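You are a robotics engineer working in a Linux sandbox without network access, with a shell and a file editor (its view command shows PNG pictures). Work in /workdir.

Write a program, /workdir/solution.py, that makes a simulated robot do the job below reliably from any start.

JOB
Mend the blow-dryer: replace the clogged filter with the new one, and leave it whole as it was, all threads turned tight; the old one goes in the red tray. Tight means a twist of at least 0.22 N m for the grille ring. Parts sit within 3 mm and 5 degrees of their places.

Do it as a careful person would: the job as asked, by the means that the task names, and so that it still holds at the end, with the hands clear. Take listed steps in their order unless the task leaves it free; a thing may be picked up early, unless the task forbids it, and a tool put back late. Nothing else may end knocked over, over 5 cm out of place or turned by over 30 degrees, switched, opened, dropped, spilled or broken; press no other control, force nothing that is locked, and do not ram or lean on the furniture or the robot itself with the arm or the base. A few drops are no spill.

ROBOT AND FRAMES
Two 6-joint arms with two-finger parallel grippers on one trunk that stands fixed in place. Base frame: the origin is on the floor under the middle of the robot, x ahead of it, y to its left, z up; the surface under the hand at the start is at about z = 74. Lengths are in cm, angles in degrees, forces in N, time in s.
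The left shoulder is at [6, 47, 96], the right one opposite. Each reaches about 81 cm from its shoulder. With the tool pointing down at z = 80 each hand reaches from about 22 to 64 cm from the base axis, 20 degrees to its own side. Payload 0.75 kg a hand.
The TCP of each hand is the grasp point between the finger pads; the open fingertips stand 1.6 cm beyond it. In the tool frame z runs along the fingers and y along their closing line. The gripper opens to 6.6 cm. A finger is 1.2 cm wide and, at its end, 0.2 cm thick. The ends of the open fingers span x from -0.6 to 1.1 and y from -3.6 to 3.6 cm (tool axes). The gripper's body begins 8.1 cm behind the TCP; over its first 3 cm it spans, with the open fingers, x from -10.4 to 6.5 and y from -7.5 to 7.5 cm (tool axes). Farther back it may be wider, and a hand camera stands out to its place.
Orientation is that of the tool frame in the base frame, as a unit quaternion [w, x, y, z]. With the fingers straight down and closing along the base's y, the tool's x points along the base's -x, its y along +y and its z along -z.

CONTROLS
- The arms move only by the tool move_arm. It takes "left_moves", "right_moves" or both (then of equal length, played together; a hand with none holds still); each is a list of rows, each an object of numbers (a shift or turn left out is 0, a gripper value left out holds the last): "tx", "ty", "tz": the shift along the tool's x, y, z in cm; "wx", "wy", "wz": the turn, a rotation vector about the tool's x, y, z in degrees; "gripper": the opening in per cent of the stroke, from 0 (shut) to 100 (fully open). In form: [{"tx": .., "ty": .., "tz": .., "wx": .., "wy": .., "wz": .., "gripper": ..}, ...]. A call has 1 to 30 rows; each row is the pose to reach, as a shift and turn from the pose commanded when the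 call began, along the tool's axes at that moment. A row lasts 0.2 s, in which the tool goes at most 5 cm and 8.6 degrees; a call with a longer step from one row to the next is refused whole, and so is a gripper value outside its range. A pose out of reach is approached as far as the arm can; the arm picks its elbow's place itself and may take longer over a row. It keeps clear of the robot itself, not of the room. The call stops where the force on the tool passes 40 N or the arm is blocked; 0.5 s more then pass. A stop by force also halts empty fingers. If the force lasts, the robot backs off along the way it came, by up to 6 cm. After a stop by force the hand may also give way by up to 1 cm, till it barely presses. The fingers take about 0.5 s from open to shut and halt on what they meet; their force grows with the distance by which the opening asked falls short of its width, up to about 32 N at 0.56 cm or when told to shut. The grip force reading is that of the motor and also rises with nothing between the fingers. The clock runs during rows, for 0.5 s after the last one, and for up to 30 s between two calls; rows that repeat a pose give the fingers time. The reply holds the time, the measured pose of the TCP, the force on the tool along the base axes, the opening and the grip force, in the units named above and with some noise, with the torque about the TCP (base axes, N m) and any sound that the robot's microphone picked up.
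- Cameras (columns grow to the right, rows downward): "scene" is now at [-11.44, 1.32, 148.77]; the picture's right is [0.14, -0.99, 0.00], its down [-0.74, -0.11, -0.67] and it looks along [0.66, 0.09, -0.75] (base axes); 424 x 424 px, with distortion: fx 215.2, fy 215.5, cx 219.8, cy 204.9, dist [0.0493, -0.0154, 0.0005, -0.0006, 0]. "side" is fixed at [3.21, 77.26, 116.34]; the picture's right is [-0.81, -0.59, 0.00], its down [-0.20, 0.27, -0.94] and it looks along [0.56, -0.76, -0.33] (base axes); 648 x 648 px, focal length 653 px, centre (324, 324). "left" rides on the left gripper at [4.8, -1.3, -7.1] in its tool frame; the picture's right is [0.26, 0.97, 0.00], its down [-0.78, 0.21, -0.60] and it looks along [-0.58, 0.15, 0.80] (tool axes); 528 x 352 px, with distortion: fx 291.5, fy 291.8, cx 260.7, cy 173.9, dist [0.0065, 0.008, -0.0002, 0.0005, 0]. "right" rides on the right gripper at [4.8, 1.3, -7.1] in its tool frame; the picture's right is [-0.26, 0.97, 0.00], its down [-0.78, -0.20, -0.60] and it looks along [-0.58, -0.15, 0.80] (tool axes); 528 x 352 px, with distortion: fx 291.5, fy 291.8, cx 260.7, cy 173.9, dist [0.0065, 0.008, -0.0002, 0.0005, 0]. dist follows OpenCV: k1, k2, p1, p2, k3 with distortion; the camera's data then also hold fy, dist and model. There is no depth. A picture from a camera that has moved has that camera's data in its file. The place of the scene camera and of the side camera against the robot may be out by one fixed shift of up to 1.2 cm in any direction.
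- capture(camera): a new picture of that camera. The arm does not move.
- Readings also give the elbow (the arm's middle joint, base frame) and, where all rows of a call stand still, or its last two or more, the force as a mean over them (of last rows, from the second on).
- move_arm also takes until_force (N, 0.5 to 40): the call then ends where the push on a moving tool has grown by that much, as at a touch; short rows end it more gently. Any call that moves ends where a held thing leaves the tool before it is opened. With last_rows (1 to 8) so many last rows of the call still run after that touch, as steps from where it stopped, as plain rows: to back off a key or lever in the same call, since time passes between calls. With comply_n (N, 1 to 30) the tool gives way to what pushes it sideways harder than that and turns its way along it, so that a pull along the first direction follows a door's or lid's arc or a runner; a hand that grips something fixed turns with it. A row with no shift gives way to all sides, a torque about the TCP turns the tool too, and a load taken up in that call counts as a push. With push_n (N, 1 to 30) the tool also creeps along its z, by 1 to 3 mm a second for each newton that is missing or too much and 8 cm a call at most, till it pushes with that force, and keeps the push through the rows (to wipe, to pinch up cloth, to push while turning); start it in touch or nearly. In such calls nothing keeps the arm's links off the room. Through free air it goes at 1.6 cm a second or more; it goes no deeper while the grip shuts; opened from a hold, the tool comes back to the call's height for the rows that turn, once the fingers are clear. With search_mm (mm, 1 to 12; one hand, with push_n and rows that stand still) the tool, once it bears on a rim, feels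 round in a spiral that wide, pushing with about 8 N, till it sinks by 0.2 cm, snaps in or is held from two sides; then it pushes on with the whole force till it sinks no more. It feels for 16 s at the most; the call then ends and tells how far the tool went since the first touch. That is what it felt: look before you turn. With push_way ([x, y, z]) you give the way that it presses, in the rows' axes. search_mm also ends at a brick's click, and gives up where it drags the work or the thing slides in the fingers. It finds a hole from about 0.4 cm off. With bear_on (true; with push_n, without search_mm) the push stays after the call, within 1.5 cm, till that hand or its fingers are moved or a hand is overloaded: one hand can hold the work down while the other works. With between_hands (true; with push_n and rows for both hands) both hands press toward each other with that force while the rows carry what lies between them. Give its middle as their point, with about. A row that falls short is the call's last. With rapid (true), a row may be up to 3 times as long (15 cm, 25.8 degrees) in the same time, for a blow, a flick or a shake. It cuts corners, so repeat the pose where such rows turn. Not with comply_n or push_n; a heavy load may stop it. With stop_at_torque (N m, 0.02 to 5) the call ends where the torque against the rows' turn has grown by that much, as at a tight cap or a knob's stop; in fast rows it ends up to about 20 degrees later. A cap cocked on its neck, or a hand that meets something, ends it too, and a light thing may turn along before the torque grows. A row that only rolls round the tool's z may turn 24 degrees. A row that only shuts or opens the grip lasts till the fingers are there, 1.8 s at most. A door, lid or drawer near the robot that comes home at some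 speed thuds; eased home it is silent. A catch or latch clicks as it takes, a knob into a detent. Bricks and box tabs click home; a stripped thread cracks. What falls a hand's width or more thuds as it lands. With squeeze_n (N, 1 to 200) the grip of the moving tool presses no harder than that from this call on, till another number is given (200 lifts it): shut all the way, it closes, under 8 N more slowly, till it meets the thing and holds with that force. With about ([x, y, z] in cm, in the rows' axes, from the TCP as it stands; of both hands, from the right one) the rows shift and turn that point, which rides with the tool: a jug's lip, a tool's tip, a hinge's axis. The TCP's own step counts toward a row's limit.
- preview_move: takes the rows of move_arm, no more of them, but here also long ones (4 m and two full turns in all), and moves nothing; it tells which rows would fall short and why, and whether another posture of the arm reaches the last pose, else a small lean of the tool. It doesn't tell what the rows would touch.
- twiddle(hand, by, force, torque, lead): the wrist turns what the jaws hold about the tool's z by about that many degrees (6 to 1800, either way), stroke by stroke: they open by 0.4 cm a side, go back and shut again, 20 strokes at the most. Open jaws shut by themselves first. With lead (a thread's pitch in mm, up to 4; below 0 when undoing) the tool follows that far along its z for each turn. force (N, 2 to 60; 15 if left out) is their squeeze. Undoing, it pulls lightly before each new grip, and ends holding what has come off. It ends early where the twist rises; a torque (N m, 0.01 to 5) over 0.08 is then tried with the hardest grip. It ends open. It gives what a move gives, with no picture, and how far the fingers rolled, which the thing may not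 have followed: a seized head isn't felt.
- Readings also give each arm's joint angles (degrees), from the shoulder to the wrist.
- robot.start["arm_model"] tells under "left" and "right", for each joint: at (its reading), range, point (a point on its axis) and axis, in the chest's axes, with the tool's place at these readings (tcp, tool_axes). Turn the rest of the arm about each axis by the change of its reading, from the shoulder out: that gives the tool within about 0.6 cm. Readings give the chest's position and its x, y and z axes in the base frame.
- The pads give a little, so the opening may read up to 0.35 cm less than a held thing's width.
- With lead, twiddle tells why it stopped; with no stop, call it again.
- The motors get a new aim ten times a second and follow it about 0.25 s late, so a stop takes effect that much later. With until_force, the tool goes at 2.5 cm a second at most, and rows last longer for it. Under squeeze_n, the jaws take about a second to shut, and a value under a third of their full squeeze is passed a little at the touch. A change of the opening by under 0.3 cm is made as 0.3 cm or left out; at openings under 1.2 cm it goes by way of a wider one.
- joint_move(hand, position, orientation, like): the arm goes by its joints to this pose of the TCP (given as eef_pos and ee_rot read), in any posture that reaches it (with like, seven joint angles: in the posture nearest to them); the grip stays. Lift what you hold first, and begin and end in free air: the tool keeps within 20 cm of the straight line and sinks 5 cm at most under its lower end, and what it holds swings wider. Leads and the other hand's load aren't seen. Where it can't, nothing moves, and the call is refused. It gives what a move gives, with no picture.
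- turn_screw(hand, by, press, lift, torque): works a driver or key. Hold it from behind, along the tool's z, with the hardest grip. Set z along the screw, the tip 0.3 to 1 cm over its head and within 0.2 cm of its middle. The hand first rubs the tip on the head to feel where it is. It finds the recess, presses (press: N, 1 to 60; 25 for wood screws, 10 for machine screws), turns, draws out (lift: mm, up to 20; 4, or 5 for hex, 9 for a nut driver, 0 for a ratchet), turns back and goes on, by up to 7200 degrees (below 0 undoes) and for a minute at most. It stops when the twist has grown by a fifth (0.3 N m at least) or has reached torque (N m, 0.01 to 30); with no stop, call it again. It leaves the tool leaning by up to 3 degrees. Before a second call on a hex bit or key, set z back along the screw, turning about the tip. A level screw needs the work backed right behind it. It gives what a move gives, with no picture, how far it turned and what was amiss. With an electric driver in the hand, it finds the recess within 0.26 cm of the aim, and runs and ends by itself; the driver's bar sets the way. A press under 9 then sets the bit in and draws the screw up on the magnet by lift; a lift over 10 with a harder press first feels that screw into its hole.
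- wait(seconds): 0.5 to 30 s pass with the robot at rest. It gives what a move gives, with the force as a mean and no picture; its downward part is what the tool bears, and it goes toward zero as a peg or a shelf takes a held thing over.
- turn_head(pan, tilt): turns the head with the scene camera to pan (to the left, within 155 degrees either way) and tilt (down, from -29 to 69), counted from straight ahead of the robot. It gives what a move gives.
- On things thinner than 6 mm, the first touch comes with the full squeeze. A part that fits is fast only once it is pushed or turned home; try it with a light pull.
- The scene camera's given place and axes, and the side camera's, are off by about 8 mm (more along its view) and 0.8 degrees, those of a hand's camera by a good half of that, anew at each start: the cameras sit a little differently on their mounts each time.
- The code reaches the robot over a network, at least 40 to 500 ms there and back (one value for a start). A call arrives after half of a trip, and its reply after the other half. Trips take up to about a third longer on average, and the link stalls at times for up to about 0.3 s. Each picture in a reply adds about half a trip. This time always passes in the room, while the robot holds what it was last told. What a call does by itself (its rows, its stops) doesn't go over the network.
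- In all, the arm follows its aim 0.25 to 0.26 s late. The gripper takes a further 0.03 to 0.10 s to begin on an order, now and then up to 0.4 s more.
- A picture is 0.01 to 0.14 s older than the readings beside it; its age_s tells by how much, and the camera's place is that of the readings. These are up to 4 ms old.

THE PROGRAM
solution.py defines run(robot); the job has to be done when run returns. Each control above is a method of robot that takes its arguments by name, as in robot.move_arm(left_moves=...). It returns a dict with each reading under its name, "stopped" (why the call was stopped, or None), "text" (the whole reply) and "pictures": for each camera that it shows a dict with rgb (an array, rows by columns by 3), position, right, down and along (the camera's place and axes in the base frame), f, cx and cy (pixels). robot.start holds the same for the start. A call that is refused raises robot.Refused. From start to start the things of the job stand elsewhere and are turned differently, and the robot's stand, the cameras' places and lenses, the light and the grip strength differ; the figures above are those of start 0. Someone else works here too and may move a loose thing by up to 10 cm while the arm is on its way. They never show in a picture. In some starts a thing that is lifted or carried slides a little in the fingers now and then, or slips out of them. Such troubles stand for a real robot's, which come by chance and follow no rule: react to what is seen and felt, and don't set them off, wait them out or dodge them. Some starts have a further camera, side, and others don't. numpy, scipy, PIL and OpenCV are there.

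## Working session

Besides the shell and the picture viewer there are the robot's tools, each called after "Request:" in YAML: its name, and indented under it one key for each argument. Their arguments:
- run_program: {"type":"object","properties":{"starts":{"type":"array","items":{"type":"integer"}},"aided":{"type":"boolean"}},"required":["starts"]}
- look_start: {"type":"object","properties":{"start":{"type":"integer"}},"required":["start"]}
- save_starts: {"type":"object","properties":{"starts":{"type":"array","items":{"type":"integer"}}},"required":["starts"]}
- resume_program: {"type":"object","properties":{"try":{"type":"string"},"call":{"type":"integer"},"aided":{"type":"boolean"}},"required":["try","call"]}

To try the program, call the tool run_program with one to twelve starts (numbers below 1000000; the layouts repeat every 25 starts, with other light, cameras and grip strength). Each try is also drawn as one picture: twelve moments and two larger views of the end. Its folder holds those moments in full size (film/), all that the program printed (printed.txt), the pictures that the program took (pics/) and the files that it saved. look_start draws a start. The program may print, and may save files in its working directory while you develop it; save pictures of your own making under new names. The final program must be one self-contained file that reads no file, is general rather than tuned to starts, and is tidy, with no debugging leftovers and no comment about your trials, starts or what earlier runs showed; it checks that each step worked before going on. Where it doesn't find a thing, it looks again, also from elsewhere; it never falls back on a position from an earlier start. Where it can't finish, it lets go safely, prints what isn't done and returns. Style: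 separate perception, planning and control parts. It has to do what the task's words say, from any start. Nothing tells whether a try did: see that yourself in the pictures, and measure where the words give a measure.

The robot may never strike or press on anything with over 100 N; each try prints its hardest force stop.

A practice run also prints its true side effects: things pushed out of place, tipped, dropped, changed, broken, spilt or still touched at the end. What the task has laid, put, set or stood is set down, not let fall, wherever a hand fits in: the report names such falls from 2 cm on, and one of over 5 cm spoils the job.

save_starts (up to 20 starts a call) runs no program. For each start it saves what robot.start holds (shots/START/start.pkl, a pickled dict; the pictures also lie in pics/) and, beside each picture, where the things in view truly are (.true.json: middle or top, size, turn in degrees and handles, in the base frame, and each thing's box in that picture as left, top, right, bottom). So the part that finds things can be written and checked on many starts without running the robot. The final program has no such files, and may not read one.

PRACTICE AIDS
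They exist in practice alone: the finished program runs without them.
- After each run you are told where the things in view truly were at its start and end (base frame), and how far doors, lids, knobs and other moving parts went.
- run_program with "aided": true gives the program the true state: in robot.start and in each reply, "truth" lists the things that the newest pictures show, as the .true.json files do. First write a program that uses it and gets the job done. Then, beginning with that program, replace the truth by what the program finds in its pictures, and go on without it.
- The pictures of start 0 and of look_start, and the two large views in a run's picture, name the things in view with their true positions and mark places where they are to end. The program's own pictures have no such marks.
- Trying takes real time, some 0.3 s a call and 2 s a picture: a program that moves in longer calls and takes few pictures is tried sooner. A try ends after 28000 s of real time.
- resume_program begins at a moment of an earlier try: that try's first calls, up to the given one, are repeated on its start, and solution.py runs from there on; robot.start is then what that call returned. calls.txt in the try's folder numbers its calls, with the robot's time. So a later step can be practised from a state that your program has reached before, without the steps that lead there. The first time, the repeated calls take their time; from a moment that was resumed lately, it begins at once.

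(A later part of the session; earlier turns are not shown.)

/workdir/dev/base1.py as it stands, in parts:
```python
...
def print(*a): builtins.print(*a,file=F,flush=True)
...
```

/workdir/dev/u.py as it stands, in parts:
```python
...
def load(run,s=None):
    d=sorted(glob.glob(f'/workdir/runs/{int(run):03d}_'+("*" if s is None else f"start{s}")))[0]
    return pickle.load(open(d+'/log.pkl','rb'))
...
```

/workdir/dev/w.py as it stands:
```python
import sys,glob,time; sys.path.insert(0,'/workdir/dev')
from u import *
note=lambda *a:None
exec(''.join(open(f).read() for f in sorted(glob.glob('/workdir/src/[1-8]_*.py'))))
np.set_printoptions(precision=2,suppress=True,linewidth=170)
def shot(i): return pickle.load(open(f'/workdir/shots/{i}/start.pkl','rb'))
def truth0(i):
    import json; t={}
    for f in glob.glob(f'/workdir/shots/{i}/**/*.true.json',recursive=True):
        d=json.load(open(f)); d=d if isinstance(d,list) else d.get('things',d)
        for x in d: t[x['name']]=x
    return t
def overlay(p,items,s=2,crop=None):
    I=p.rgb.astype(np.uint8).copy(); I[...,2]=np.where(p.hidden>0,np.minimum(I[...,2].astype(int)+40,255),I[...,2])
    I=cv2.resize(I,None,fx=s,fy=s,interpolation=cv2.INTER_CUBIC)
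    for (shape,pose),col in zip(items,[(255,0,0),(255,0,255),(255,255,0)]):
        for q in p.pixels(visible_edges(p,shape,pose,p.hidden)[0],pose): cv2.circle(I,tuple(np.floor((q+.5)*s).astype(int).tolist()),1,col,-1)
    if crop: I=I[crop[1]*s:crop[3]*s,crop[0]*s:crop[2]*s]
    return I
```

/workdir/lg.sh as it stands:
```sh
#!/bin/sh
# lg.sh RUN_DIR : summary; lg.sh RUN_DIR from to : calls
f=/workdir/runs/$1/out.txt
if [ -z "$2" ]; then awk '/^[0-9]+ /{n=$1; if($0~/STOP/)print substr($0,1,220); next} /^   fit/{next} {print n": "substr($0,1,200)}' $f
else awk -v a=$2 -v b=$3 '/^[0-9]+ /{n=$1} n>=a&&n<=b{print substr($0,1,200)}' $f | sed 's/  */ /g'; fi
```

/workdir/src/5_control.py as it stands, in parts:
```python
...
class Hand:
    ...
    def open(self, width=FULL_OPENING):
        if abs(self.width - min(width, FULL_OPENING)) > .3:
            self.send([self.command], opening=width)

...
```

```bash
cd /workdir && cat src/5_control.py src/9_dev.py
```

```text
# ======================================================================================
# Control
# ======================================================================================

class Setback(Exception):
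    """Something has not worked, and the step can be tried again."""


class Unfinished(Exception):
    """The job cannot go on."""


class Hand:
    """One arm with its gripper and camera; it makes up for friction and for the tool's lean."""
    # Where each joint comes to rest against its command, after moving backward and forward.
    LAGS = np.array([[.2, 1.9, .1, .2, .45, .3], [-.1, -.45, -.55, -.2, -.2, -.3]])
    TOUCH = 5.5     # N as read

    def __init__(self, robot, side):
        self.robot, self.side = robot, side
        self.arm = Arm(robot.start, side)
        self.lags = self.LAGS.copy()
        self.lean = np.zeros(3)     # of the true tool against the one read, in the arm's plane
        self.lean_weight = 1.
        self.part = None            # what it holds,
        self.band = None            # by which band,
        self.in_tool = None         # and that part's pose in the tool frame
        self.left_at = None         # where it last parted with something
        self.knocks = 0
        self.read(robot.start)
        self.command, self.anchored = self.joints, False
        picture = Picture(robot.start['pictures'][side])
        self.mount = self.given_mount = inv(self.tool) @ picture.pose
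        self.calibrate(picture)

    def read(self, reply):
        def reading(name):
            return reply[f'{self.side}_{name}']

        axes = Rotation.from_quat(np.roll(reading('ee_rot'), -1)).as_matrix()
        joints = np.array(reading('joint angles'))[Arm.REAL_JOINTS]
        self.joints = self.arm.solve(frame(reading('eef_pos'), axes), joints)
        self.press, self.twist = reading('contact_force')[2], reading('wrist_torque')[2]
        self.width, self.squeeze = reading('gripper_width'), reading('grasp_force')

    def plane(self, pose):
        return rotation(self.arm.bearing(pose[:3, 3]) * UP)

    def leaned(self, pose, share):
        return frame(pose[:3, 3], rotation(share * self.plane(pose) @ self.lean) @ pose[:3, :3])

    @property
    def tool(self):
        return self.leaned(self.arm.pose(self.joints), 1)

    @property
    def held(self):
        """The pose of the part in the fingers."""
        return self.tool @ self.in_tool

    def level(self, pose, weight):
        """Learn the tool's lean from a thing that stands upright; gives the thing's pose anew."""
        before = self.tool
        self.lean_weight += weight
        self.lean += self.plane(before).T @ swing(pose[:3, 2], UP) * weight / self.lean_weight
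        return self.tool @ inv(before) @ pose

    def send(self, commands, **options):
        """Play joint commands as rows of the allowed length; tells whether the arm was stopped."""
        steps, last = [], self.command
        for command in commands:
            change = inv(self.arm.pose(last)) @ self.arm.pose(command)
            turn = max(abs(command - last)[ROLL], norm(rotation_vector(change[:3, :3])))
            most = 23 if np.allclose(command[:ROLL], last[:ROLL]) else 8
            count = int(max(norm(change[:3, 3]) / 4.5, turn / most)) + 1
            steps.extend(np.linspace(last, command, count + 1)[1:])
            last = command
        return any(self.play(steps[k:k + 30], **options) for k in range(0, len(steps), 30))

    def play(self, steps, opening=None, **options):
        origin, rows = inv(self.arm.pose(self.command)), []
        for step in steps:
            change = origin @ self.arm.pose(step)
            values = np.r_[change[:3, 3], rotation_vector(change[:3, :3])].tolist()
            rows.append(dict(zip(('tx', 'ty', 'tz', 'wx', 'wy', 'wz'), values)))
        if opening is not None:
            rows[-1]['gripper'] = min(100., 100 * opening / FULL_OPENING)
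        reply = self.robot.move_arm(**{f'{self.side}_moves': rows}, **options)
        self.read(reply)
        self.command = self.joints if reply['stopped'] else steps[-1]
        self.anchored &= not reply['stopped']
        if self.part:
            self.check_grip()
        return bool(reply['stopped'])

    def check_grip(self):
        if self.squeeze < 5:
            self.read(self.robot.wait(seconds=1))
        if self.squeeze < 5 or self.width < self.band.width - .7:
            raise Setback(f'the {self.release().name} slipped out of the fingers')

    def move(self, *goals, step=3.):
        """Go through poses, each joint's command ahead by what friction holds back."""
        path = [self.joints]
        for goal in goals:
            path += self.arm.line(path[-1], self.leaned(goal, -1), step)
        if not self.arm.allows(path[1:]):
            raise Setback(f'the {self.side} arm cannot go that way')
        lag = np.clip(self.joints - self.command, self.lags[1], self.lags[0])
        run, commands = np.zeros(6), []
        for last, joints in zip(path, path[1:]):
            run = np.where(run * (joints - last) > -1e-3, run, 0) + joints - last
            lag = np.where(abs(run) > .3, np.where(run > 0, self.lags[1], self.lags[0]), lag)
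            commands.append(joints - lag)
        if self.send(commands + commands[-1:] * (len(commands) > 2)):
            self.knocks += 1
            raise (Setback if self.knocks < 3 else Unfinished)(f'the {self.side} arm met something')
        if not self.anchored and len(commands) > 2:
            self.anchor()
        elif abs(self.press) < self.TOUCH:
            for joint in np.flatnonzero(abs(run) > .8):
                side = int(run[joint] > 0)
                error = (self.joints - self.command)[joint] - self.lags[side, joint]
                self.lags[side, joint] += .35 * np.clip(error, -.6, .6)
            self.lags[::-1].sort(axis=0)

    def anchor(self):
        """Give the command outright: rows count from it, and a stop leaves it in doubt."""
        pose = self.arm.pose(self.command)
        with suppress(self.robot.Refused):
            self.read(self.robot.joint_move(
                hand=self.side, position=pose[:3, 3].tolist(),
                orientation=np.roll(Rotation.from_matrix(pose[:3, :3]).as_quat(), 1).tolist(),
                like=np.insert(self.command, ELBOW, 0).tolist()))
            self.anchored = True
        note('anchor', self.anchored, self.joints - self.command)

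    def trim(self, shift):
        """Make a small shift, with enough lead on the shoulder to overcome its friction."""
        change = self.arm.small_shift(self.joints, shift)
        command = self.command + change
        if shift[2]:
            edges = (self.joints + change - self.lags)[:, SHOULDER]
            command[SHOULDER] = (max(command[SHOULDER], edges[1]) if change[SHOULDER] > 0
                                 else min(command[SHOULDER], edges[0]))
        self.send([command])

    def settle(self, goal, tolerance=.13):
        """Go to a pose nearby and correct what is left."""
        self.move(goal, step=1.2)
        for _ in range(4):
            miss = goal[:3, 3] - self.tool[:3, 3]
            miss[2] *= abs(miss[2]) > .3 and self.press < self.TOUCH
            if norm(miss) < tolerance:
                break
            self.trim(.8 * miss)

    def feel_down(self, goal, beyond):
        """Sink in short steps through a pose until the hand bears on something or is beyond it."""
        stalled = False
        for _ in range(20):
            miss = goal[:3, 3] - self.tool[:3, 3]
            if miss[2] > beyond or self.press > self.TOUCH + (-.5 if stalled else 2):
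                break
            self.trim(np.r_[np.clip(.5 * miss[:2], -.15, .15), -.35])
            stalled = goal[2, 3] - self.tool[2, 3] < miss[2] + .15

    def back_off(self, distance):
        self.move(backed(self.tool, distance), step=1.2)

    def turn(self, angle, rise, step, **options):
        """Turn the held part about its own axis, to the left as seen from above."""
        pivot, commands = self.in_tool[:3, 3] * [1, 0, 0], []
        for share in np.linspace(0, 1, int(abs(angle) / step) + 2)[1:]:
            roll = share * angle * np.eye(6)[ROLL]
            sway = transform(self.arm.pose(self.joints) - self.arm.pose(self.joints + roll), pivot)
            follow = self.arm.small_shift(self.joints, sway + share * rise * UP)
            commands.append(self.command + roll + follow)
        return self.send(commands, **options)

    def open(self, width=FULL_OPENING):
        if abs(self.width - min(width, FULL_OPENING)) > .3:
            self.send([self.command], opening=width)

    def release(self):
        """Stop pushing and twisting, then let go; gives the part that was held."""
        part, self.part, self.left_at = self.part, None, self.held[:3, 3]
        self.play([self.joints - self.lags.mean(0)] * 3, opening=self.width + 1.4)
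        return part

    def take(self, part, band, pose):
        """Shut the fingers on a band of a part that lies at pose."""
        still = self.command.copy()
        still[SHOULDER] = (self.joints - self.lags.mean(0))[SHOULDER]
        self.send([still], opening=0.)
        self.part, self.band, self.in_tool = part, band, inv(self.tool) @ pose
        shallow = band is part.grip and transform(self.in_tool, band.height * UP)[2] > PAD[2] + .5
        if shallow or abs(self.width - band.width) > .5:
            raise Setback(f'the fingers missed the {self.release().name}')

    def look(self):
        picture = Picture(self.robot.capture(camera=self.side)['pictures'][self.side])
        self.joints = self.arm.solve(picture.pose @ inv(self.given_mount), self.joints)
        if self.mount is self.given_mount and not self.part:
            self.calibrate(picture)
        picture.pose = self.tool @ self.mount
        for side, body in product((-1, 1), FINGER_BODIES):
            picture.hide((body + [0, self.width / 2, 0]) * [1, side, 1], self.tool, 5)
        return picture

    def calibrate(self, picture):
        """Learn how the camera sits on the hand, if the fingers show clearly."""
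        fit = locate_fingers(picture, picture.pose @ inv(self.given_mount), self.width)
        note('calibrate', self.side, fit.score)
        if fit.score > .75:
            self.mount = inv(fit.pose) @ picture.pose




# ---- development wrapper (not part of the final file)
import pickle as _pk, traceback as _tb, sys as _sys
np.set_printoptions(precision=2,suppress=True,linewidth=220)
RESUME=None
LOG=[];FITS=[];_F=open('out.txt','w');_T={}
def note(*a):
    print(*[(f'{x[:3,3]} tilt{swing(UP,x[:3,2]*np.sign(x[2,2]))[:2].round(1)}' if isinstance(x,np.ndarray) and x.shape==(4,4) else x) for x in a],file=_F,flush=True)
def _stack():
    n=[f.name for f in _tb.extract_stack()]; n=n[len(n)-n[::-1].index('run'):]
    return '>'.join(x for x in n if x not in ('do','call','_stack','send','follow','<lambda>','<genexpr>','locate'))
class _Proxy:
    def __init__(s,r): 
        s._r=r; s._old=_pk.load(open(f'/workdir/runs/{RESUME[0]}/log.pkl','rb'))[:RESUME[1]+1] if RESUME else []
        s.start=s._old[0][2] if RESUME else r.start; s.Refused=r.Refused; LOG.append(('start',None,s.start))
    def __getattr__(s,name):
        def call(**k):
            o=s._old[len(LOG)][2] if len(LOG)<len(s._old) else getattr(s._r,name)(**k)
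            if len(LOG)<len(s._old): assert s._old[len(LOG)][0].startswith(name),('replay differs',len(LOG),name,s._old[len(LOG)][0])
            st=_stack(); LOG.append((name+':'+st,k,dict(o)))
            for t in o.get('truth') or []: _T[t['name']]=t
            if name=='move_arm':
                h='left' if 'left_moves' in k else 'right'; p=np.array(o[h+'_eef_pos'])
                tr=' '.join(f"{n[:2]}{t['centre']}y{t['yaw']:.0f}t{t['tilt']}" for n,t in _T.items() if 'centre' in t and norm(p-t['centre'])<6)
                ex={a:b for a,b in o.items() if not a.startswith(('left','right','chest','head')) and a not in ('text','time','stopped','truth','pictures','taken')}
                note(len(LOG)-1,round(o['time']),'>'.join([x for x in st.split('>') if x not in ('play','bring','move')][-2:]),len(k[h+'_moves']),p,'q6',o[h+'_joint angles'][6],'w',o[h+'_gripper_width'],'Fz',o[h+'_contact_force'][2],'Tz',o[h+'_wrist_torque'][2],tr,'STOP '+o['stopped'] if o['stopped'] else '',ex or '')
            return o
        return call
_locate=locate
def locate(picture,shape,expected,*a,**k):
    f=_locate(picture,shape,expected,*a,**k); i=max(j for j,l in enumerate(LOG) if l[2].get('pictures') and not 'scene' in l[2]['pictures'] or j==0)
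    FITS.append(dict(i=i,tag=_stack(),cam=picture.pose.copy(),hidden=np.packbits(picture.hidden),shape=[(s.points,s.above,s.below,s.outlined) for s in shape],expected=expected,a=a[:1],pose=f.pose,score=f.score))
    note('   fit',len(FITS)-1,'pic',i,_stack().split('>')[-1],len(shape),f'{f.score:.2f}',f.pose,'d',f.pose[:3,3]-expected[:3,3]); return f
_run=run
def run(robot):
    try: _run(_Proxy(robot))
    except BaseException: note(_tb.format_exc()); print(_tb.format_exc()[-900:])
    finally: _pk.dump(LOG,open('log.pkl','wb')); _pk.dump(FITS,open('fits.pkl','wb'))
DROPS={}
_pick=Repair.pick_up
def _pick_and_drop(self,hand,part,pose):
    _pick(self,hand,part,pose)
    if DROPS.get(part.name):
        d=DROPS[part.name].pop(0)
        if d is None: return
        off,h,pitch=d; note('DEV DROP',part.name,d)
        self.go(hand,frame(self.dryer[:3,3]+[*off,h],tool_axes(0,pitch)))
        hand.play([hand.command]*2,opening=hand.width+1)
Repair.pick_up=_pick_and_drop
```

```bash
cd /workdir && cat -n src/6_job.py | sed -n 1,330p
```

```text
     1	class Workshop:
     2	    """The two hands, what they know of the table, and how they find, take and put down parts."""
     3	
     4	    def __init__(self, robot):
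     5	        self.robot = robot
     6	        self.hands = self.left, self.right = Hand(robot, 'left'), Hand(robot, 'right')
     7	        self.dryer = None
     8	        self.places = {}                            # where each part is taken to be
     9	        self.low = np.zeros(GRID.shape[:2], bool)   # where nothing tall stands
    10	        self.view = None                            # the newest picture, from above
    11	
    12	    # ---- moving about
    13	
    14	    def other(self, hand):
    15	        return self.right if hand is self.left else self.left
    16	
    17	    def around(self, hand):
    18	        return Surroundings(self.low, self.dryer, hand.arm)
    19	
    20	    @staticmethod
    21	    def cruise(hand, goal):
    22	        """Rise over all that stands on the table, then go to a high pose."""
    23	        hand.move(frame(max(0, CRUISE_HEIGHT - hand.tool[2, 3]) * UP) @ hand.tool, goal)
    24	
    25	    def stand_by(self, hand):
    26	        goal = tool_over(hand.arm.shoulder[:2] * [1, .8] + [26, 0], TABLE + 28)
    27	        if norm((goal - hand.tool)[:3, 3]) > 3:
    28	            self.cruise(hand, goal)
    29	
    30	    def go(self, hand, goal):
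    31	        if goal is None:
    32	            raise Setback('there is no room for the hand')
    33	        self.stand_by(self.other(hand))
    34	        hand.move(*route(hand.tool, goal, self.dryer))
    35	
    36	    @contextmanager
    37	    def attempt(self):
    38	        """After a setback, take empty fingers away from where it happened, and go on."""
    39	        try:
    40	            yield
    41	        except Setback as setback:
    42	            print(f'Setback: {setback}.')
    43	            note('SETBACK', setback)
    44	            for hand in self.hands:
    45	                if not hand.part and hand.tool[2, 3] < CRUISE_HEIGHT - 2:
    46	                    with suppress(Setback):
    47	                        hand.back_off(4)
    48	
    49	    def on_neck(self, height):
    50	        return self.dryer @ frame(height * UP)
    51	
    52	    def at_neck(self, place):
    53	        return apart(place, self.dryer[:3, 3]) < 4.5
    54	
    55	    # ---- looking
    56	
    57	    def look(self, hand=None):
    58	        """A picture of a hand's camera, or else of the scene camera."""
    59	        picture = hand.look() if hand else Picture(self.robot.capture(camera='scene')['pictures']['scene'])
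    60	        self.view = TopView(picture)
    61	        near = apart(GRID, picture.pose[:3, 3]) < 1.5 * (picture.pose[2, 3] - TABLE)
    62	        self.low |= near & self.view.seen & (self.view.mat | self.view.red)
    63	        return picture
    64	
    65	    def track_dryer(self, picture, shape, spread=DRYER_SWAY):
    66	        fit = locate(picture, shape, self.dryer, spread)
    67	        if fit.score > GOOD_FIT:
    68	            self.dryer = fit.pose
    69	        return fit.score > GOOD_FIT
    70	
    71	    def see_held(self, hand, refit=True):
    72	        """A picture without what the hand holds; measures how that sits in the fingers."""
    73	        picture = self.look(hand)
    74	        if refit:
    75	            fit = locate_held(picture, hand.part, hand.tool, hand.in_tool)
    76	            if fit.score > GOOD_FIT:
    77	                hand.in_tool = inv(hand.tool) @ fit.pose
    78	        picture.hide(hand.part.points, hand.held, 3)
    79	        self.view = TopView(picture)
    80	        return picture
    81	
    82	    def see(self, hand, part, place):
    83	        """The part's pose if the hand's camera shows it in the dryer or on the table."""
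    84	        picture = self.look(hand)
    85	        if self.at_neck(place):
    86	            if part.sunk:
    87	                self.track_dryer(picture, OPEN_DRYER, DRYER_SHIFT)
    88	            fit = locate_on_neck(picture, part, self.dryer)
    89	            if fit.score > GOOD_FIT:
    90	                if not part.sunk:
    91	                    picture.hide(part.points, fit.pose, 3)
    92	                    self.track_dryer(picture, OPEN_DRYER, DRYER_SHIFT)
    93	                return fit.pose
    94	        for spot in spot_part(picture, part, place, least=.3):
    95	            fit = locate_lying(picture, part, spot)
    96	            if fit.score > GOOD_FIT:
    97	                return hand.level(fit.pose, 1) if tilt(fit.pose) < 9 else fit.pose
    98	        return None
    99	
   100	    def hand_for(self, place, preferred):
   101	        if self.at_neck(place):
   102	            return self.left
   103	        if preferred.arm.serves(place):
   104	            return preferred
   105	        return min(self.hands, key=lambda hand: apart(place, hand.arm.shoulder))
   106	
   107	    def survey(self):
   108	        """Pictures of the table from ever more sides."""
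   109	        for hand in self.hands:
   110	            self.stand_by(hand)
   111	        yield self.look()
   112	        for hand in self.hands:
   113	            for goal in lookouts(hand.arm):
   114	                self.stand_by(self.other(hand))
   115	                self.cruise(hand, goal)
   116	                yield self.look(hand)
   117	
   118	    def find(self, part, preferred):
   119	        """Look where the part should be, then all over; gives the hand for it and its pose."""
   120	        last = self.places.get(part, self.dryer[:3, 3])
   121	        spots = (spot for picture in self.survey() for spot in spot_part(picture, part, last, .35)
   122	                 if any(hand.arm.serves(spot, margin=-5) for hand in self.hands))
   123	        for place in chain([last], spots, [self.dryer[:3, 3]]):
   124	            hand = self.hand_for(place, preferred)
   125	            view = (tool_over(self.dryer[:3, 3], CRUISE_HEIGHT - 1) if self.at_neck(place)
   126	                    else self.around(hand).view(place))
   127	            if view is None:
   128	                continue
   129	            if norm((view - hand.tool)[:3, 3]) > (2 if self.at_neck(place) else 4):
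   130	                self.go(hand, view)
   131	            hand.open()
   132	            pose = self.see(hand, part, place)
   133	            if pose is not None:
   134	                self.places[part] = pose[:3, 3]
   135	                return self.hand_for(pose[:3, 3], preferred), pose
   136	        raise Setback(f'the {part.name} is nowhere to be seen')
   137	
   138	    # ---- taking and putting down
   139	
   140	    def grasp(self, hand, part, pose):
   141	        """Close in on a part, looking anew at each stage, and take it."""
   142	        band = part.grip if tilt(pose) < 60 else part.girth
   143	        grasp = self.around(hand).grasp(band, pose)
   144	        if grasp is None:
   145	            raise Setback(f'the hand cannot get at the {part.name}')
   146	        self.go(hand, backed(grasp, 2.7))
   147	        hand.open(band.width + 1.9)
   148	        for gaps, slack in (((1.5, 0), 1.5), ((0,), .7)):
   149	            seen = self.see(hand, part, pose[:3, 3])
   150	            shift = np.inf if seen is None else transform(seen - pose, band.height * UP)
   151	            if norm(shift) > slack or angle_between(seen[:3, 2], pose[:3, 2]) > 25:
   152	                self.places[part] = (pose if seen is None else seen)[:3, 3]
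   153	                raise Setback(f'the {part.name} was not where it had been seen')
   154	            grasp, pose = frame(shift) @ grasp, seen
   155	            for gap in gaps:
   156	                if norm((backed(grasp, gap) - hand.tool)[:3, 3] / [.2, .2, .4]) > 1:
   157	                    hand.settle(backed(grasp, gap))
   158	        hand.take(part, band, pose)
   159	
   160	    def pick_up(self, hand, part, pose):
   161	        self.grasp(hand, part, pose)
   162	        hand.move(frame(3 * UP) @ hand.tool, step=.6)
   163	        self.see_held(hand)
   164	
   165	    def set_down(self, hand, goal):
   166	        """Lower what the hand holds until it bears on the table, and leave it there."""
   167	        hand.move(frame(1.2 * UP) @ goal, step=1.2)
   168	        hand.feel_down(goal, beyond=1.5)
   169	        if hand.tool[2, 3] > goal[2, 3] + 1.4:
   170	            hand.move(frame(5 * UP) @ hand.tool)
   171	            raise Setback(f'something lies under the {hand.part.name}')
   172	        hand.release()
   173	        hand.back_off(6)
   174	
   175	    def hover(self, hand, place, floor=0.):
   176	        """Bring what the hand holds over a place; gives the pose for putting it down there."""
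   177	        for _ in range(3):
   178	            goal = self.around(hand).put_down(hand.part, hand.in_tool, place, floor)
   179	            self.go(hand, None if goal is None else frame(4.5 * UP) @ goal)
   180	            resting = goal @ hand.in_tool
   181	            self.see_held(hand)
   182	            if tilt(inv(resting) @ goal @ hand.in_tool) < 6:
   183	                return holding_pose(goal, hand.in_tool, resting)
   184	        raise Setback(f'the {hand.part.name} keeps sliding in the fingers')
   185	
   186	    def set_aside(self, hand, taker):
   187	        """Put what the hand holds on a bare place from which the taker can fetch it."""
   188	        self.look()
   189	        place = free_place(hand.part, self.view.room(), self.dryer, hand.arm, taker.arm)
   190	        if place is None:
   191	            self.stand_by(hand)
   192	            raise Setback('there is no bare place on the table')
   193	        goal = self.hover(hand, place)
   194	        if self.view.share_at(self.view.mat, place, 0, hand.part.radius + 1.7) < .8:
   195	            raise Setback('something lies where the part was to go')
   196	        self.set_down(hand, goal)
   197	
   198	    def bring(self, part, hand, arrived, put):
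   199	        """Fetch a part into a hand and put it, until it is seen to have arrived."""
   200	        for _ in range(12):
   201	            holder = next((each for each in self.hands if each.part), None)
   202	            with self.attempt():
   203	                if holder is None:
   204	                    holder, pose = self.find(part, hand)
   205	                    if arrived(pose):
   206	                        return
   207	                    self.pick_up(holder, part, pose)
   208	                if holder is hand and held_well(part, hand.in_tool):
   209	                    put()
   210	                else:
   211	                    self.set_aside(holder, hand)
   212	            if holder and holder.left_at is not None:
   213	                self.places[part], holder.left_at = holder.left_at, None
   214	        raise Unfinished(f'the {part.name} did not get to its place')
   215	
   216	
   217	# ======================================================================================
   218	# The job
   219	# ======================================================================================
   220	
   221	# In N m as read, with the wrist's friction: the twist that counts as tight, and the one aimed at.
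   222	TIGHT_TWIST, AIMED_TWIST = .35, .5
   223	
   224	
   225	class Repair(Workshop):
   226	    """The steps of the repair."""
   227	
   228	    def __init__(self, robot):
   229	        super().__init__(robot)
   230	        self.home = None        # the dryer's pose as it was found
   231	        self.tray = None        # where the tray is taken to be
   232	        self.ring_turns = 0.    # by which the ring is undone
   233	
   234	    # ---- the dryer
   235	
   236	    def find_dryer(self):
   237	        hand, shape = self.left, whole_dryer(RING_HOME) + CRADLE
   238	        for picture in self.survey():
   239	            rough = spot_dryer(picture)
   240	            note('rough', rough.score, rough.pose)
   241	            if rough.score < .4:
   242	                continue
   243	            self.dryer = rough.pose
   244	            for place in spot_part(picture, NEW_FILTER, self.dryer[:3, 3])[:1]:
   245	                self.places[NEW_FILTER] = place
   246	            for short, rise, spread, weight in ((5, 3, DRYER_SEARCH, 10), (3, 0, DRYER_SHIFT, 50)):
   247	                self.go(hand, tool_over(self.dryer[:2, 3] - [short, 0], CRUISE_HEIGHT + rise))
   248	                if not self.track_dryer(self.look(hand), shape, spread):
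   249	                    break
   250	                self.dryer = hand.level(self.dryer, weight)
   251	            else:
   252	                return
   253	        raise Unfinished('the dryer is nowhere to be seen')
   254	
   255	    def seated(self, part, pose):
   256	        offset = inv(self.on_neck(part.seat)) @ pose
   257	        note('seated?', offset)
   258	        return norm(offset[:2, 3]) < .35 and -.9 < offset[2, 3] < .4 and tilt(offset) < 6
   259	
   260	    def watch(self, refit=True):
   261	        """The pose of the held part against the dryer."""
   262	        self.track_dryer(self.see_held(self.left, refit),
   263	                         COVERED_DRYER if self.left.part is RING else OPEN_DRYER)
   264	        return inv(self.dryer) @ self.left.held
   265	
   266	    def let_go_at_neck(self):
   267	        self.left.release()
   268	        self.left.back_off(2.7)
   269	
   270	    # ---- the thread
   271	
   272	    @property
   273	    def ring_height(self):
   274	        return RING_HOME + THREAD_PITCH * np.clip(self.ring_turns, 0, THREAD_TURNS)
   275	
   276	    def grip_ring(self, roll):
   277	        """Take the ring on the dryer in line with its thread, with the wrist rolled about that far."""
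   278	        hand = self.left
   279	
   280	        def grasp():
   281	            yaw = roll + hand.arm.bearing(self.dryer[:3, 3])
   282	            axes = rotation(swing(UP, self.dryer[:3, 2])) @ tool_axes(yaw)
   283	            return grip_pose(RING.grip, self.on_neck(self.ring_height), axes)
   284	
   285	        hand.open()
   286	        for _ in range(4):
   287	            hand.move(backed(grasp(), 2.7))
   288	            if self.track_dryer(self.look(hand), whole_dryer(self.ring_height), DRYER_SHIFT):
   289	                self.home = self.dryer if self.home is None else self.home
   290	                hand.settle(backed(grasp(), 1.4), .17)
   291	                hand.settle(grasp())
   292	                hand.take(RING, RING.grip, self.on_neck(self.ring_height))
   293	                return
   294	            roll *= .8
   295	        raise Setback('the ring is not seen clearly on the dryer')
   296	
   297	    def turn_ring(self, roll, step, **options):
   298	        """Turn the held ring until the wrist is rolled that far; tells whether it was stopped."""
   299	        before = self.left.joints[ROLL]
   300	        stopped = self.left.turn(roll - before, THREAD_PITCH * (roll - before) / 360, step, **options)
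   301	        self.ring_turns += (self.left.joints[ROLL] - before) / 360
   302	        return stopped
   303	
   304	    def end_stroke(self):
   305	        """Let go of the ring; a dryer that was dragged aside in its cradle is eased back first."""
   306	        hand = self.left
   307	        note('off home', hand.held[:3, 3] - self.home[:3, 3])
   308	        if apart(hand.held[:3, 3], self.home[:3, 3]) > .5:
   309	            self.dryer = frame((self.dryer - self.home)[2, 3] * UP) @ self.home
   310	            goal = frame((hand.held - self.home)[2, 3] * UP) @ self.home
   311	            hand.move(holding_pose(hand.tool, hand.in_tool, goal), step=.2)
   312	        self.let_go_at_neck()
   313	
   314	    def lift_ring(self):
   315	        """Lift the held ring off, unless a short lift shows that the dryer comes along."""
   316	        hand, resting, dryer = self.left, self.left.tool, self.dryer
   317	        hand.settle(backed(resting, 1.4))
   318	        seen = self.track_dryer(self.see_held(hand), COVERED_DRYER)
   319	        note('lift test', seen, inv(self.dryer) @ hand.held)
   320	        if seen and (inv(self.dryer) @ hand.held)[2, 3] > RING.seat + .85:
   321	            hand.move(backed(resting, 3), step=.6)
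   322	            return True
   323	        hand.settle(resting)
   324	        self.dryer = dryer
   325	        return False
   326	
   327	    def unscrew_ring(self):
   328	        self.ring_turns = max(self.ring_turns, 0)
   329	        for _ in range(8):
   330	            self.grip_ring(-ROLL_LIMIT)
```

```bash
cd /workdir && cat -n src/6_job.py | sed -n 331,700p
```

```text
   331	            self.turn_ring(ROLL_LIMIT, step=7.5)
   332	            if self.ring_turns > THREAD_TURNS + .5 and self.lift_ring():
   333	                return
   334	            self.end_stroke()
   335	        raise Unfinished('the ring does not come off')
   336	
   337	    def tighten_stroke(self):
   338	        """Turn the ring on by one stroke of the wrist; tells whether it is tight then."""
   339	        hand = self.left
   340	        self.grip_ring(ROLL_LIMIT)
   341	        hand.feel_down(hand.tool, beyond=.4)
   342	        if self.turn_ring(-ROLL_LIMIT + 15, step=6, stop_at_torque=.15):
   343	            for _ in range(10):
   344	                self.turn_ring(hand.joints[ROLL] - 2, step=6)
   345	                if hand.twist > AIMED_TWIST:
   346	                    break
   347	        tight = hand.twist > TIGHT_TWIST
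   348	        note('turns', self.ring_turns, 'twist', hand.twist)
   349	        self.end_stroke()
   350	        return tight
   351	
   352	    def tighten_ring(self):
   353	        """Screw the ring on; tells whether it ran down its whole thread and sits tight and straight."""
   354	        self.ring_turns = THREAD_TURNS
   355	        for _ in range(7):
   356	            with self.attempt():
   357	                if self.tighten_stroke():
   358	                    whole = self.track_dryer(self.look(self.left), whole_dryer(RING_HOME), DRYER_SHIFT)
   359	                    return whole and self.ring_turns < .5
   360	        return False
   361	
   362	    # ---- the parts
   363	
   364	    def pick_up(self, hand, part, pose):
   365	        if part is not RING or not self.at_neck(pose[:3, 3]):
   366	            super().pick_up(hand, part, pose)
   367	        elif angle_between(pose[:3, 2], self.dryer[:3, 2]) < 12 and (inv(self.dryer) @ pose)[2, 3] < .6:
   368	            self.unscrew_ring()
   369	        else:
   370	            self.grasp(hand, RING, pose)
   371	            if not self.lift_ring():
   372	                self.let_go_at_neck()
   373	                self.unscrew_ring()
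   374	
   375	    def take_off(self, part, taker):
   376	        self.bring(part, self.left, lambda pose: not self.at_neck(pose[:3, 3]),
   377	                   partial(self.set_aside, self.left, taker))
   378	
   379	    def insert(self):
   380	        """Lower the held part into its seat; where it meets the rim, lift it and aim anew."""
   381	        hand, part, aim = self.left, self.left.part, np.zeros(2)
   382	
   383	        def holding(height):
   384	            return holding_pose(hand.tool, hand.in_tool, self.dryer @ frame([*aim, height]))
   385	
   386	        self.go(hand, fitting_pose(hand.arm, hand.in_tool, self.on_neck(part.entry + 2.2)))
   387	        note('rel high', self.watch())
   388	        for _ in range(8):
   389	            if not held_well(part, hand.in_tool) or not hand.arm.reaches(holding(part.entry)):
   390	                break
   391	            hand.settle(holding(part.entry + .7))
   392	            note('rel low', self.watch())
   393	            hand.feel_down(holding(part.entry), beyond=part.entry - part.seat + .2)
   394	            rel = self.watch(refit=not part.sunk)
   395	            note('rel down', rel)
   396	            if rel[2, 3] < (part.entry + part.seat) / 2:
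   397	                self.let_go_at_neck()
   398	                return
   399	            aim -= .4 * np.clip(rel[:2, 3], -.15, .15)
   400	        hand.back_off(2)
   401	
   402	    def put_in(self, part):
   403	        self.bring(part, self.left, partial(self.seated, part), self.insert)
   404	
   405	    def close_dryer(self):
   406	        """Fit the grille and screw the ring on; a ring that binds early comes off again."""
   407	        for attempt in range(3):
   408	            if attempt:
   409	                self.take_off(RING, self.left)
   410	            self.put_in(GRILLE)
   411	            self.put_in(RING)
   412	            if self.tighten_ring():
   413	                return
   414	        raise Unfinished('the ring does not run down its thread')
   415	
   416	    def put_in_tray(self):
   417	        hand = self.right
   418	        for tray in chain([self.tray], map(spot_tray, self.survey())):
   419	            for _ in range(3):
   420	                if tray is None:
   421	                    break
   422	                goal = self.hover(hand, tray, TRAY_FLOOR)
   423	                self.tray, tray = tray, spot_tray(self.view.picture)
   424	                note('tray', self.tray, tray)
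   425	                if tray is not None and apart(tray, self.tray) < 1.3:
   426	                    self.set_down(hand, goal)
   427	                    return
   428	        raise Unfinished('the tray is nowhere to be seen')
   429	
   430	    def discard(self):
   431	        self.tray = spot_tray(next(self.survey()))
   432	        self.bring(OLD_FILTER, self.right,
   433	                   lambda pose: self.view.share_at(self.view.red, pose[:3, 3], 2.8, 3.5) > .8,
   434	                   self.put_in_tray)
   435	
   436	    # ---- the whole
   437	
   438	    def clear_hands(self):
   439	        """Put down whatever is still held, and take the hands away."""
   440	        for hand, _ in product(sorted(self.hands, key=lambda hand: not hand.part), range(4)):
   441	            with suppress(Setback, Unfinished, self.robot.Refused):
   442	                if hand.part:
   443	                    self.set_aside(hand, hand)
   444	                self.stand_by(hand)
   445	
   446	    def do(self):
   447	        steps = [('find the dryer', self.find_dryer),
   448	                 ('unscrew the ring', partial(self.take_off, RING, self.left)),
   449	                 ('take off the grille', partial(self.take_off, GRILLE, self.left)),
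   450	                 ('take out the clogged filter', partial(self.take_off, OLD_FILTER, self.right)),
   451	                 ('put in the new filter', partial(self.put_in, NEW_FILTER)),
   452	                 ('fit the grille and tighten the ring', self.close_dryer),
   453	                 ('put the clogged filter in the tray', self.discard)]
   454	        try:
   455	            while steps:
   456	                note('STEP', steps[0][0])
   457	                steps[0][1]()
   458	                del steps[0]
   459	            print('The dryer is mended, and the clogged filter lies in the tray.')
   460	        except (Setback, Unfinished, self.robot.Refused) as trouble:
   461	            print(f'Stopped: {trouble}. Not done: {", ".join(name for name, _ in steps)}.')
   462	        self.clear_hands()
   463	
   464	
   465	def run(robot):
   466	    Repair(robot).do()
```

```bash
cd /workdir && sed -n 286,312p src/3_perception.py; ls runs; cat dev/ed.py; cat dev/fits.py; python - <<'P'
import pickle,glob,collections
for f in sorted(glob.glob('/workdir/runs/01[5-7]*/log.pkl')):
    L=pickle.load(open(f,'rb'))
    n=[(i,l[0].split('>')[-4:]) for i,l in enumerate(L) if 'reach' in (l[2].get('text') or '')]
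    print(f,len(L),len(n),n[:4])
P
```

```text
class TopView:
    """A picture laid out on GRID as if all that it shows were at one height over the table."""

    def __init__(self, picture, height=0.):
        pixels = picture.pixels(np.dstack([GRID, np.full(GRID.shape[:2], TABLE + height)]))
        self.picture, self.seen = picture, sample(picture.hidden, pixels) == 0
        self.bright, green, red = np.moveaxis(sample(picture.against_mat, pixels), 2, 0)
        self.mat = (green > -.085) & (red < .3) & (self.bright > -1)
        self.red = (green < -.42) & (red > .75)
        self.wood = (green < -.1) & (red > .55) & ~self.red
        self.cream = (red > .2) & (red < .6) & (self.bright > .1)
        self.black = ~self.mat & ~self.red & (self.bright < -.4)
        self.grey = ~self.mat & (red < .24)

    def share(self, values, inner, outer):
        """Around each cell, the mean of the values that are seen between two radii."""
        steps = CELL * np.arange(-int(outer / CELL), int(outer / CELL) + 1)
        radii = np.hypot(steps, steps[:, None])
        kernel = ((radii >= inner) & (radii <= outer)).astype(np.float32)
        total, seen = (cv2.filter2D(layer.astype(np.float32), -1, kernel)
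                       for layer in (values * self.seen, self.seen))
        return total / np.maximum(seen, .6 * kernel.sum())

    def share_at(self, values, place, inner, outer):
        cells = self.seen & (abs(apart(GRID, place) - (inner + outer) / 2) <= (outer - inner) / 2)
        return values[cells].sum() / max(cells.sum(), 1)
003_start0
004_start1
005_start0
005_start3
005_start9
006_start0
007_start0
008_start0
009_start0
010_start1
011_start1
012_start1
013_start1
014_start0
014_start12
014_start20
014_start9
015_start10
015_start12
015_start16
015_start20
016_start13
016_start15
016_start19
016_start6
017_start2
017_start21
017_start4
def sub(f,*pairs):
    f='/workdir/src/'+f; s=open(f).read()
    for a,b in pairs:
        assert s.count(a)==1,(a,s.count(a)); s=s.replace(a,b)
    open(f,'w').write(s)
from w import *
def getfits(run,s=None):
    d=sorted(glob.glob(f'/workdir/runs/{int(run):03d}_'+("*" if s is None else f"start{s}")))[0]
    L=pickle.load(open(d+'/log.pkl','rb')); F=pickle.load(open(d+'/fits.pkl','rb'))
    for f in F:
        f["shape"]=[Solid(*x) if len(x)==4 else Solid(x[0],x[1],(),x[2]) for x in f["shape"]]; o=L[f['i']][2]; f['data']=list(o['pictures'].values())[0]; f['truth']={t['name']:t for t in o.get('truth') or []}
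    return L,F
def pic(f):
    p=Picture(f['data']); p.pose=f['cam']; p.hidden=np.unpackbits(f['hidden']).reshape(p.hidden.shape); return p
def label(I,t): cv2.putText(I,t,(5,18),0,.55,(0,0,0),3); cv2.putText(I,t,(5,18),0,.55,(255,255,0),1); return I
if __name__=='__main__':
    run,s=sys.argv[1],sys.argv[2]; L,F=getfits(run,s); ks=eval(sys.argv[3]) if len(sys.argv)>3 else range(len(F)); full=len(sys.argv)>4
    sheet([label(overlay(pic(F[k]),[(F[k]['shape'],F[k]['pose'])],2,None if full else (150,0,390,260)),f"{k} {F[k]['tag'].split('>')[-1]} {F[k]['score']:.2f}") for k in ks],2 if full else 4,'/workdir/tmp/a.png',.9 if full else 1)
/workdir/runs/015_start10/log.pkl 364 1 [(328, ['set_down', 'feel_down', 'trim', 'play'])]
/workdir/runs/015_start12/log.pkl 394 0 []
/workdir/runs/015_start16/log.pkl 309 0 []
/workdir/runs/015_start20/log.pkl 253 0 []
/workdir/runs/016_start13/log.pkl 251 0 []
/workdir/runs/016_start15/log.pkl 280 0 []
/workdir/runs/016_start19/log.pkl 372 0 []
/workdir/runs/016_start6/log.pkl 280 0 []
/workdir/runs/017_start2/log.pkl 967 0 []
/workdir/runs/017_start21/log.pkl 452 1 [(311, ['find', 'go', 'move', 'play'])]
/workdir/runs/017_start4/log.pkl 374 5 [(134, ['find', 'go', 'move', 'play']), (179, ['find', 'go', 'move', 'play']), (278, ['find', 'go', 'move', 'play']), (279, ['find', 'go', 'move', 'play'])]
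```

```bash
cd /workdir && python - <<'P'
import pickle
for r,ii in (('015_start10',[327,328,329,330]),('017_start21',[310,311,312]),('017_start4',[133,134,135,179,278,279])):
    L=pickle.load(open(f'/workdir/runs/{r}/log.pkl','rb'))
    for i in ii:
        o=L[i][2]
        print(r,i,L[i][0][-60:],{k:v for k,v in o.items() if 'reach' in k or 'reach' in str(v)[:400] and k!='text'}, o.get('left_eef_pos'),o.get('right_eef_pos'),o.get('right_joint angles'))
        print('    ',[l for l in o['text'].split('\n') if 'reach' in l])
P
```

```text
015_start10 327 e_arm:discard>bring>put_in_tray>set_down>feel_down>trim>play {} [30.76, 37.37, 102.75] [51.37, -16.67, 79.69] [28.4, 67.4, 0.0, 29.9, 15.1, 98.7, 27.7]
     []
015_start10 328 e_arm:discard>bring>put_in_tray>set_down>feel_down>trim>play {'right hand out of reach, approached as far as the arm can': 'row 1 (row 1: joint 2 at its end (1 is at the shoulder); short by 0.3 cm and 1.0 degrees)'} [30.75, 37.37, 102.75] [51.33, -16.71, 79.62] [28.4, 67.4, 0.0, 30.1, 15.1, 98.7, 27.7]
     ['right hand out of reach, approached as far as the arm can: row 1 (row 1: joint 2 at its end (1 is at the shoulder); short by 0.3 cm and 1.0 degrees)']
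015_start10 329 e_arm:discard>bring>put_in_tray>set_down>feel_down>trim>play {} [30.75, 37.38, 102.75] [51.08, -16.9, 78.88] [28.4, 67.6, 0.0, 31.1, 14.9, 98.1, 27.7]
     []
015_start10 330 e_arm:discard>bring>put_in_tray>set_down>feel_down>trim>play {} [30.75, 37.38, 102.75] [51.05, -17.06, 78.57] [28.4, 67.6, 0.0, 31.8, 14.5, 97.7, 27.5]
     []
017_start21 310 capture:close_dryer>put_in>bring>find>survey>look>look {} None None None
     []
017_start21 311 move_arm:close_dryer>put_in>bring>find>go>move>play {'left hand out of reach, approached as far as the arm can': "row 12 (row 12: the arm would meet the robot's body; short by 1.9 cm and 1.0 degrees)"} [21.31, 18.94, 84.99] [31.7, -37.82, 102.3] [19.5, -16.4, 0.0, 114.5, 0.3, 81.0, 19.5]
     ["left hand out of reach, approached as far as the arm can: row 12 (row 12: the arm would meet the robot's body; short by 1.9 cm and 1.0 degrees)"]
017_start21 312 capture:close_dryer>put_in>bring>find>see>look>look {} None None None
     []
017_start4 133 move_arm:take_off>bring>find>go>move>play {} [25.18, 22.53, 86.8] [31.67, -37.81, 102.26] [19.7, -16.4, 0.0, 114.6, 0.0, 80.9, 19.5]
     []
017_start4 134 move_arm:take_off>bring>find>go>move>play {'left hand out of reach, approached as far as the arm can': "row 4 (row 4: the arm would meet the robot's body; short by 0.5 cm and 2.0 degrees)"} [20.98, 19.97, 84.9] [31.67, -37.81, 102.26] [19.7, -16.4, 0.0, 114.6, 0.0, 80.9, 19.5]
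     ["left hand out of reach, approached as far as the arm can: row 4 (row 4: the arm would meet the robot's body; short by 0.5 cm and 2.0 degrees)"]
017_start4 135 capture:take_off>bring>find>see>look>look {} None None None
     []
017_start4 179 move_arm:take_off>bring>find>go>move>play {'right hand out of reach, approached as far as the arm can': "row 26 (row 26: the arm would meet the robot's body; short by 0.6 cm and 2.0 degrees)"} [30.74, 40.21, 103.12] [17.99, -20.91, 85.41] [65.4, 1.7, 0.0, 131.3, -0.1, 47.3, 82.9]
     ["right hand out of reach, approached as far as the arm can: row 26 (row 26: the arm would meet the robot's body; short by 0.6 cm and 2.0 degrees)"]
017_start4 278 move_arm:take_off>bring>find>go>move>play {'right hand out of reach, approached as far as the arm can': "row 24 (row 24: the arm would meet the robot's body; short by 0.6 cm and 2.0 degrees)"} [31.03, 39.5, 103.12] [21.26, -29.02, 84.72] [48.5, -2.8, 0.0, 139.0, 1.7, 48.6, 96.1]
     ["right hand out of reach, approached as far as the arm can: row 24 (row 24: the arm would meet the robot's body; short by 0.6 cm and 2.0 degrees)"]
017_start4 279 move_arm:take_off>bring>find>go>move>play {'right hand out of reach, approached as far as the arm can': "row 1 (row 1: the arm would meet the robot's body; short by 1.6 cm and 5.0 degrees)"} [31.03, 39.5, 103.12] [21.17, -28.98, 84.61] [48.8, -2.6, 0.0, 139.0, 1.8, 48.6, 96.0]
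     ["right hand out of reach, approached as far as the arm can: row 1 (row 1: the arm would meet the robot's body; short by 1.6 cm and 5.0 degrees)"]
```

```bash
cd /workdir && python - <<'P'
import pickle
L=pickle.load(open('/workdir/runs/015_start10/log.pkl','rb'))
print(L[0][2]['arm_model']['right'])
for i in range(322,332): print(i,L[i][0][-50:],L[i][1] if len(str(L[i][1]))<400 else len(L[i][1].get('right_moves',[])),L[i][2].get('right_eef_pos'),L[i][2].get('right_joint angles'))
P
./lg.sh 017_start4 130 140;  ./lg.sh 017_start4 176 184; ./lg.sh 017_start4 274 290
```

```text
{'at': [52.91, 21.62, 0.0, 66.02, -0.12, 93.22, 52.8], 'range': [[-175.0, 175.0], [-104.0, 70.0], [0.0, 0.0], [2.0, 178.0], [-175.0, 175.0], [-105.0, 126.0], [-175.0, 175.0]], 'point': [[6.0, -47.0, -4.8], [6.0, -47.0, 0.0], [6.0, -47.0, 0.0], [16.01, -33.77, 25.69], [28.06, -17.82, 26.51], [34.08, -9.85, 26.93], [34.0, -9.99, 16.45]], 'axis': [[0.0, 0.0, 1.0], [-0.7977, 0.6031, 0.0], [0.0, 0.0, 0.0], [-0.7977, 0.6031, 0.0], [0.6025, 0.797, 0.041], [-0.7976, 0.6031, -0.0021], [-0.0075, -0.0134, -0.9999]], 'slides': [False, False, False, False, False, False, False], 'tcp': [33.94, -10.12, 6.95], 'tool_axes': [[-1.0, -0.001, 0.0067], [-0.0011, 0.9999, -0.0134], [-0.0067, -0.0134, -0.9999]]}
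322 e_arm:discard>bring>put_in_tray>hover>go>move>play 6 [49.94, -16.47, 81.72] [34.6, 44.7, 0.0, 67.7, 0.5, 66.4, 34.3]
323 discard>bring>put_in_tray>hover>see_held>look>look {'camera': 'right'} None None
324 e_arm:discard>bring>put_in_tray>set_down>move>play 7 [51.97, -16.19, 81.46] [28.4, 66.5, 0.0, 28.0, 15.5, 99.3, 28.0]
325 ard>bring>put_in_tray>set_down>feel_down>trim>play {'right_moves': [{'tx': 0.037154209554163486, 'ty': -0.1922255201574501, 'tz': 0.35864355700644523, 'wx': 0.4500174561308113, 'wy': 0.5296314011067742, 'wz': 0.11966983741066287}]} [51.76, -16.34, 80.89] [28.4, 66.7, 0.0, 28.9, 15.4, 99.0, 27.7]
326 ard>bring>put_in_tray>set_down>feel_down>trim>play {'right_moves': [{'tx': 0.03180204336403847, 'ty': -0.18898912265425594, 'tz': 0.36029197922370315, 'wx': 0.44568236141174045, 'wy': 0.5202777082977741, 'wz': 0.12011549812567761}]} [51.6, -16.45, 80.27] [28.4, 67.2, 0.0, 29.1, 15.4, 98.8, 27.6]
327 ard>bring>put_in_tray>set_down>feel_down>trim>play {'right_moves': [{'tx': 0.026431540354327154, 'ty': -0.18552254064378992, 'tz': 0.36119588942200664, 'wx': 0.44085337877756525, 'wy': 0.5097973095146238, 'wz': 0.12032409960756006}]} [51.37, -16.67, 79.69] [28.4, 67.4, 0.0, 29.9, 15.1, 98.7, 27.7]
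328 ard>bring>put_in_tray>set_down>feel_down>trim>play {'right_moves': [{'tx': -0.03995392799447828, 'ty': -0.1823409440458459, 'tz': 0.34035131659625506, 'wx': 0.4420515661955255, 'wy': 0.2974029245374773, 'wz': 0.12999987318281783}]} [51.33, -16.71, 79.62] [28.4, 67.4, 0.0, 30.1, 15.1, 98.7, 27.7]
329 ard>bring>put_in_tray>set_down>feel_down>trim>play {'right_moves': [{'tx': -0.05913720426354452, 'ty': -0.18032204319986533, 'tz': 0.33352262319897363, 'wx': 0.4431596983830662, 'wy': 0.23366468351163067, 'wz': 0.1318628263519327}]} [51.08, -16.9, 78.88] [28.4, 67.6, 0.0, 31.1, 14.9, 98.1, 27.7]
330 ard>bring>put_in_tray>set_down>feel_down>trim>play {'right_moves': [{'tx': -0.18095002493515366, 'ty': -0.14113877603181457, 'tz': 0.2917944286747485, 'wx': 0.3446215013376771, 'wy': -0.167371080317231, 'wz': 0.13452452199835643}]} [51.05, -17.06, 78.57] [28.4, 67.6, 0.0, 31.8, 14.5, 97.7, 27.5]
331 ard>bring>put_in_tray>set_down>feel_down>trim>play {'right_moves': [{'tx': -0.19664483676041655, 'ty': -0.05922498407836052, 'tz': 0.2945866279447671, 'wx': 0.11292380872785082, 'wy': -0.2165407811088746, 'wz': 0.102818527260577}]} [51.22, -17.08, 78.58] [28.3, 67.6, 0.0, 31.6, 14.2, 97.4, 27.5]
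131 210 survey>cruise 6 [50.4 39.25 97.68] q6 150.8 w 6.58 Fz -0.7 Tz -0.01 
133 217 find>go 30 [25.18 22.53 86.8 ] q6 -50.1 w 6.58 Fz 2.4 Tz 0.01 
134 218 find>go 7 [20.98 19.97 84.9 ] q6 -63.3 w 6.58 Fz 2.5 Tz 0.0 
136 223 survey>cruise 18 [48.6 44.33 97.85] q6 -72.7 w 6.58 Fz -0.9 Tz 0.0 
138 225 survey>cruise 10 [48.57 44.35 97.64] q6 -147.9 w 6.58 Fz -1.6 Tz 0.0 
140 230 survey>cruise 19 [34.48 12.75 97.75] q6 4.1 w 6.58 Fz -1.2 Tz 0.04 
177 297 survey>cruise 6 [ 50.49 -39.34 97.14] q6 149.7 w 6.6 Fz -0.6 Tz 0.0 
179 303 find>go 30 [ 17.99 -20.91 85.41] q6 82.9 w 6.6 Fz 2.1 Tz 0.0 
180 304 find>go 1 [ 17.96 -20.93 85.34] q6 82.9 w 6.6 Fz 2.5 Tz 0.0 
182 308 survey>cruise 15 [ 37.54 -18.77 97.72] q6 4.6 w 6.6 Fz -1.7 Tz -0.02 
184 311 stand_by>cruise 11 [ 29.15 -44.62 103.41] q6 24.5 w 6.6 Fz 1.5 Tz 0.04 
274 486 survey>cruise 15 [ 48.6 -47.29 95.99] q6 75.3 w 6.6 Fz -0.9 Tz 0.03 
276 488 survey>cruise 9 [ 48.64 -47.06 95.82] q6 150.4 w 6.6 Fz -0.7 Tz 0.01 
278 494 find>go 30 [ 21.26 -29.02 84.72] q6 96.1 w 6.6 Fz 1.5 Tz 0.01 
279 495 find>go 3 [ 21.17 -28.98 84.61] q6 96.0 w 6.6 Fz 2.3 Tz 0.01 
281 500 survey>cruise 24 [ 39.14 -37.23 94.72] q6 10.6 w 6.6 Fz -0.3 Tz 0.0 
283 507 survey>cruise 29 [ 39.17 -37.17 94.58] q6 -64.4 w 6.6 Fz -0.8 Tz -0.02 
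285 514 survey>cruise 29 [ 39.32 -37.01 94.53] q6 -140.1 w 6.6 Fz -0.1 Tz -0.03 
287 520 survey>cruise 26 [ 39.57 -36.62 94.58] q6 87.4 w 6.6 Fz -0.9 Tz 0.03 
289 525 survey>cruise 20 [ 39.47 -36.52 94.25] q6 161.9 w 6.6 Fz -1.2 Tz -0.01 
```

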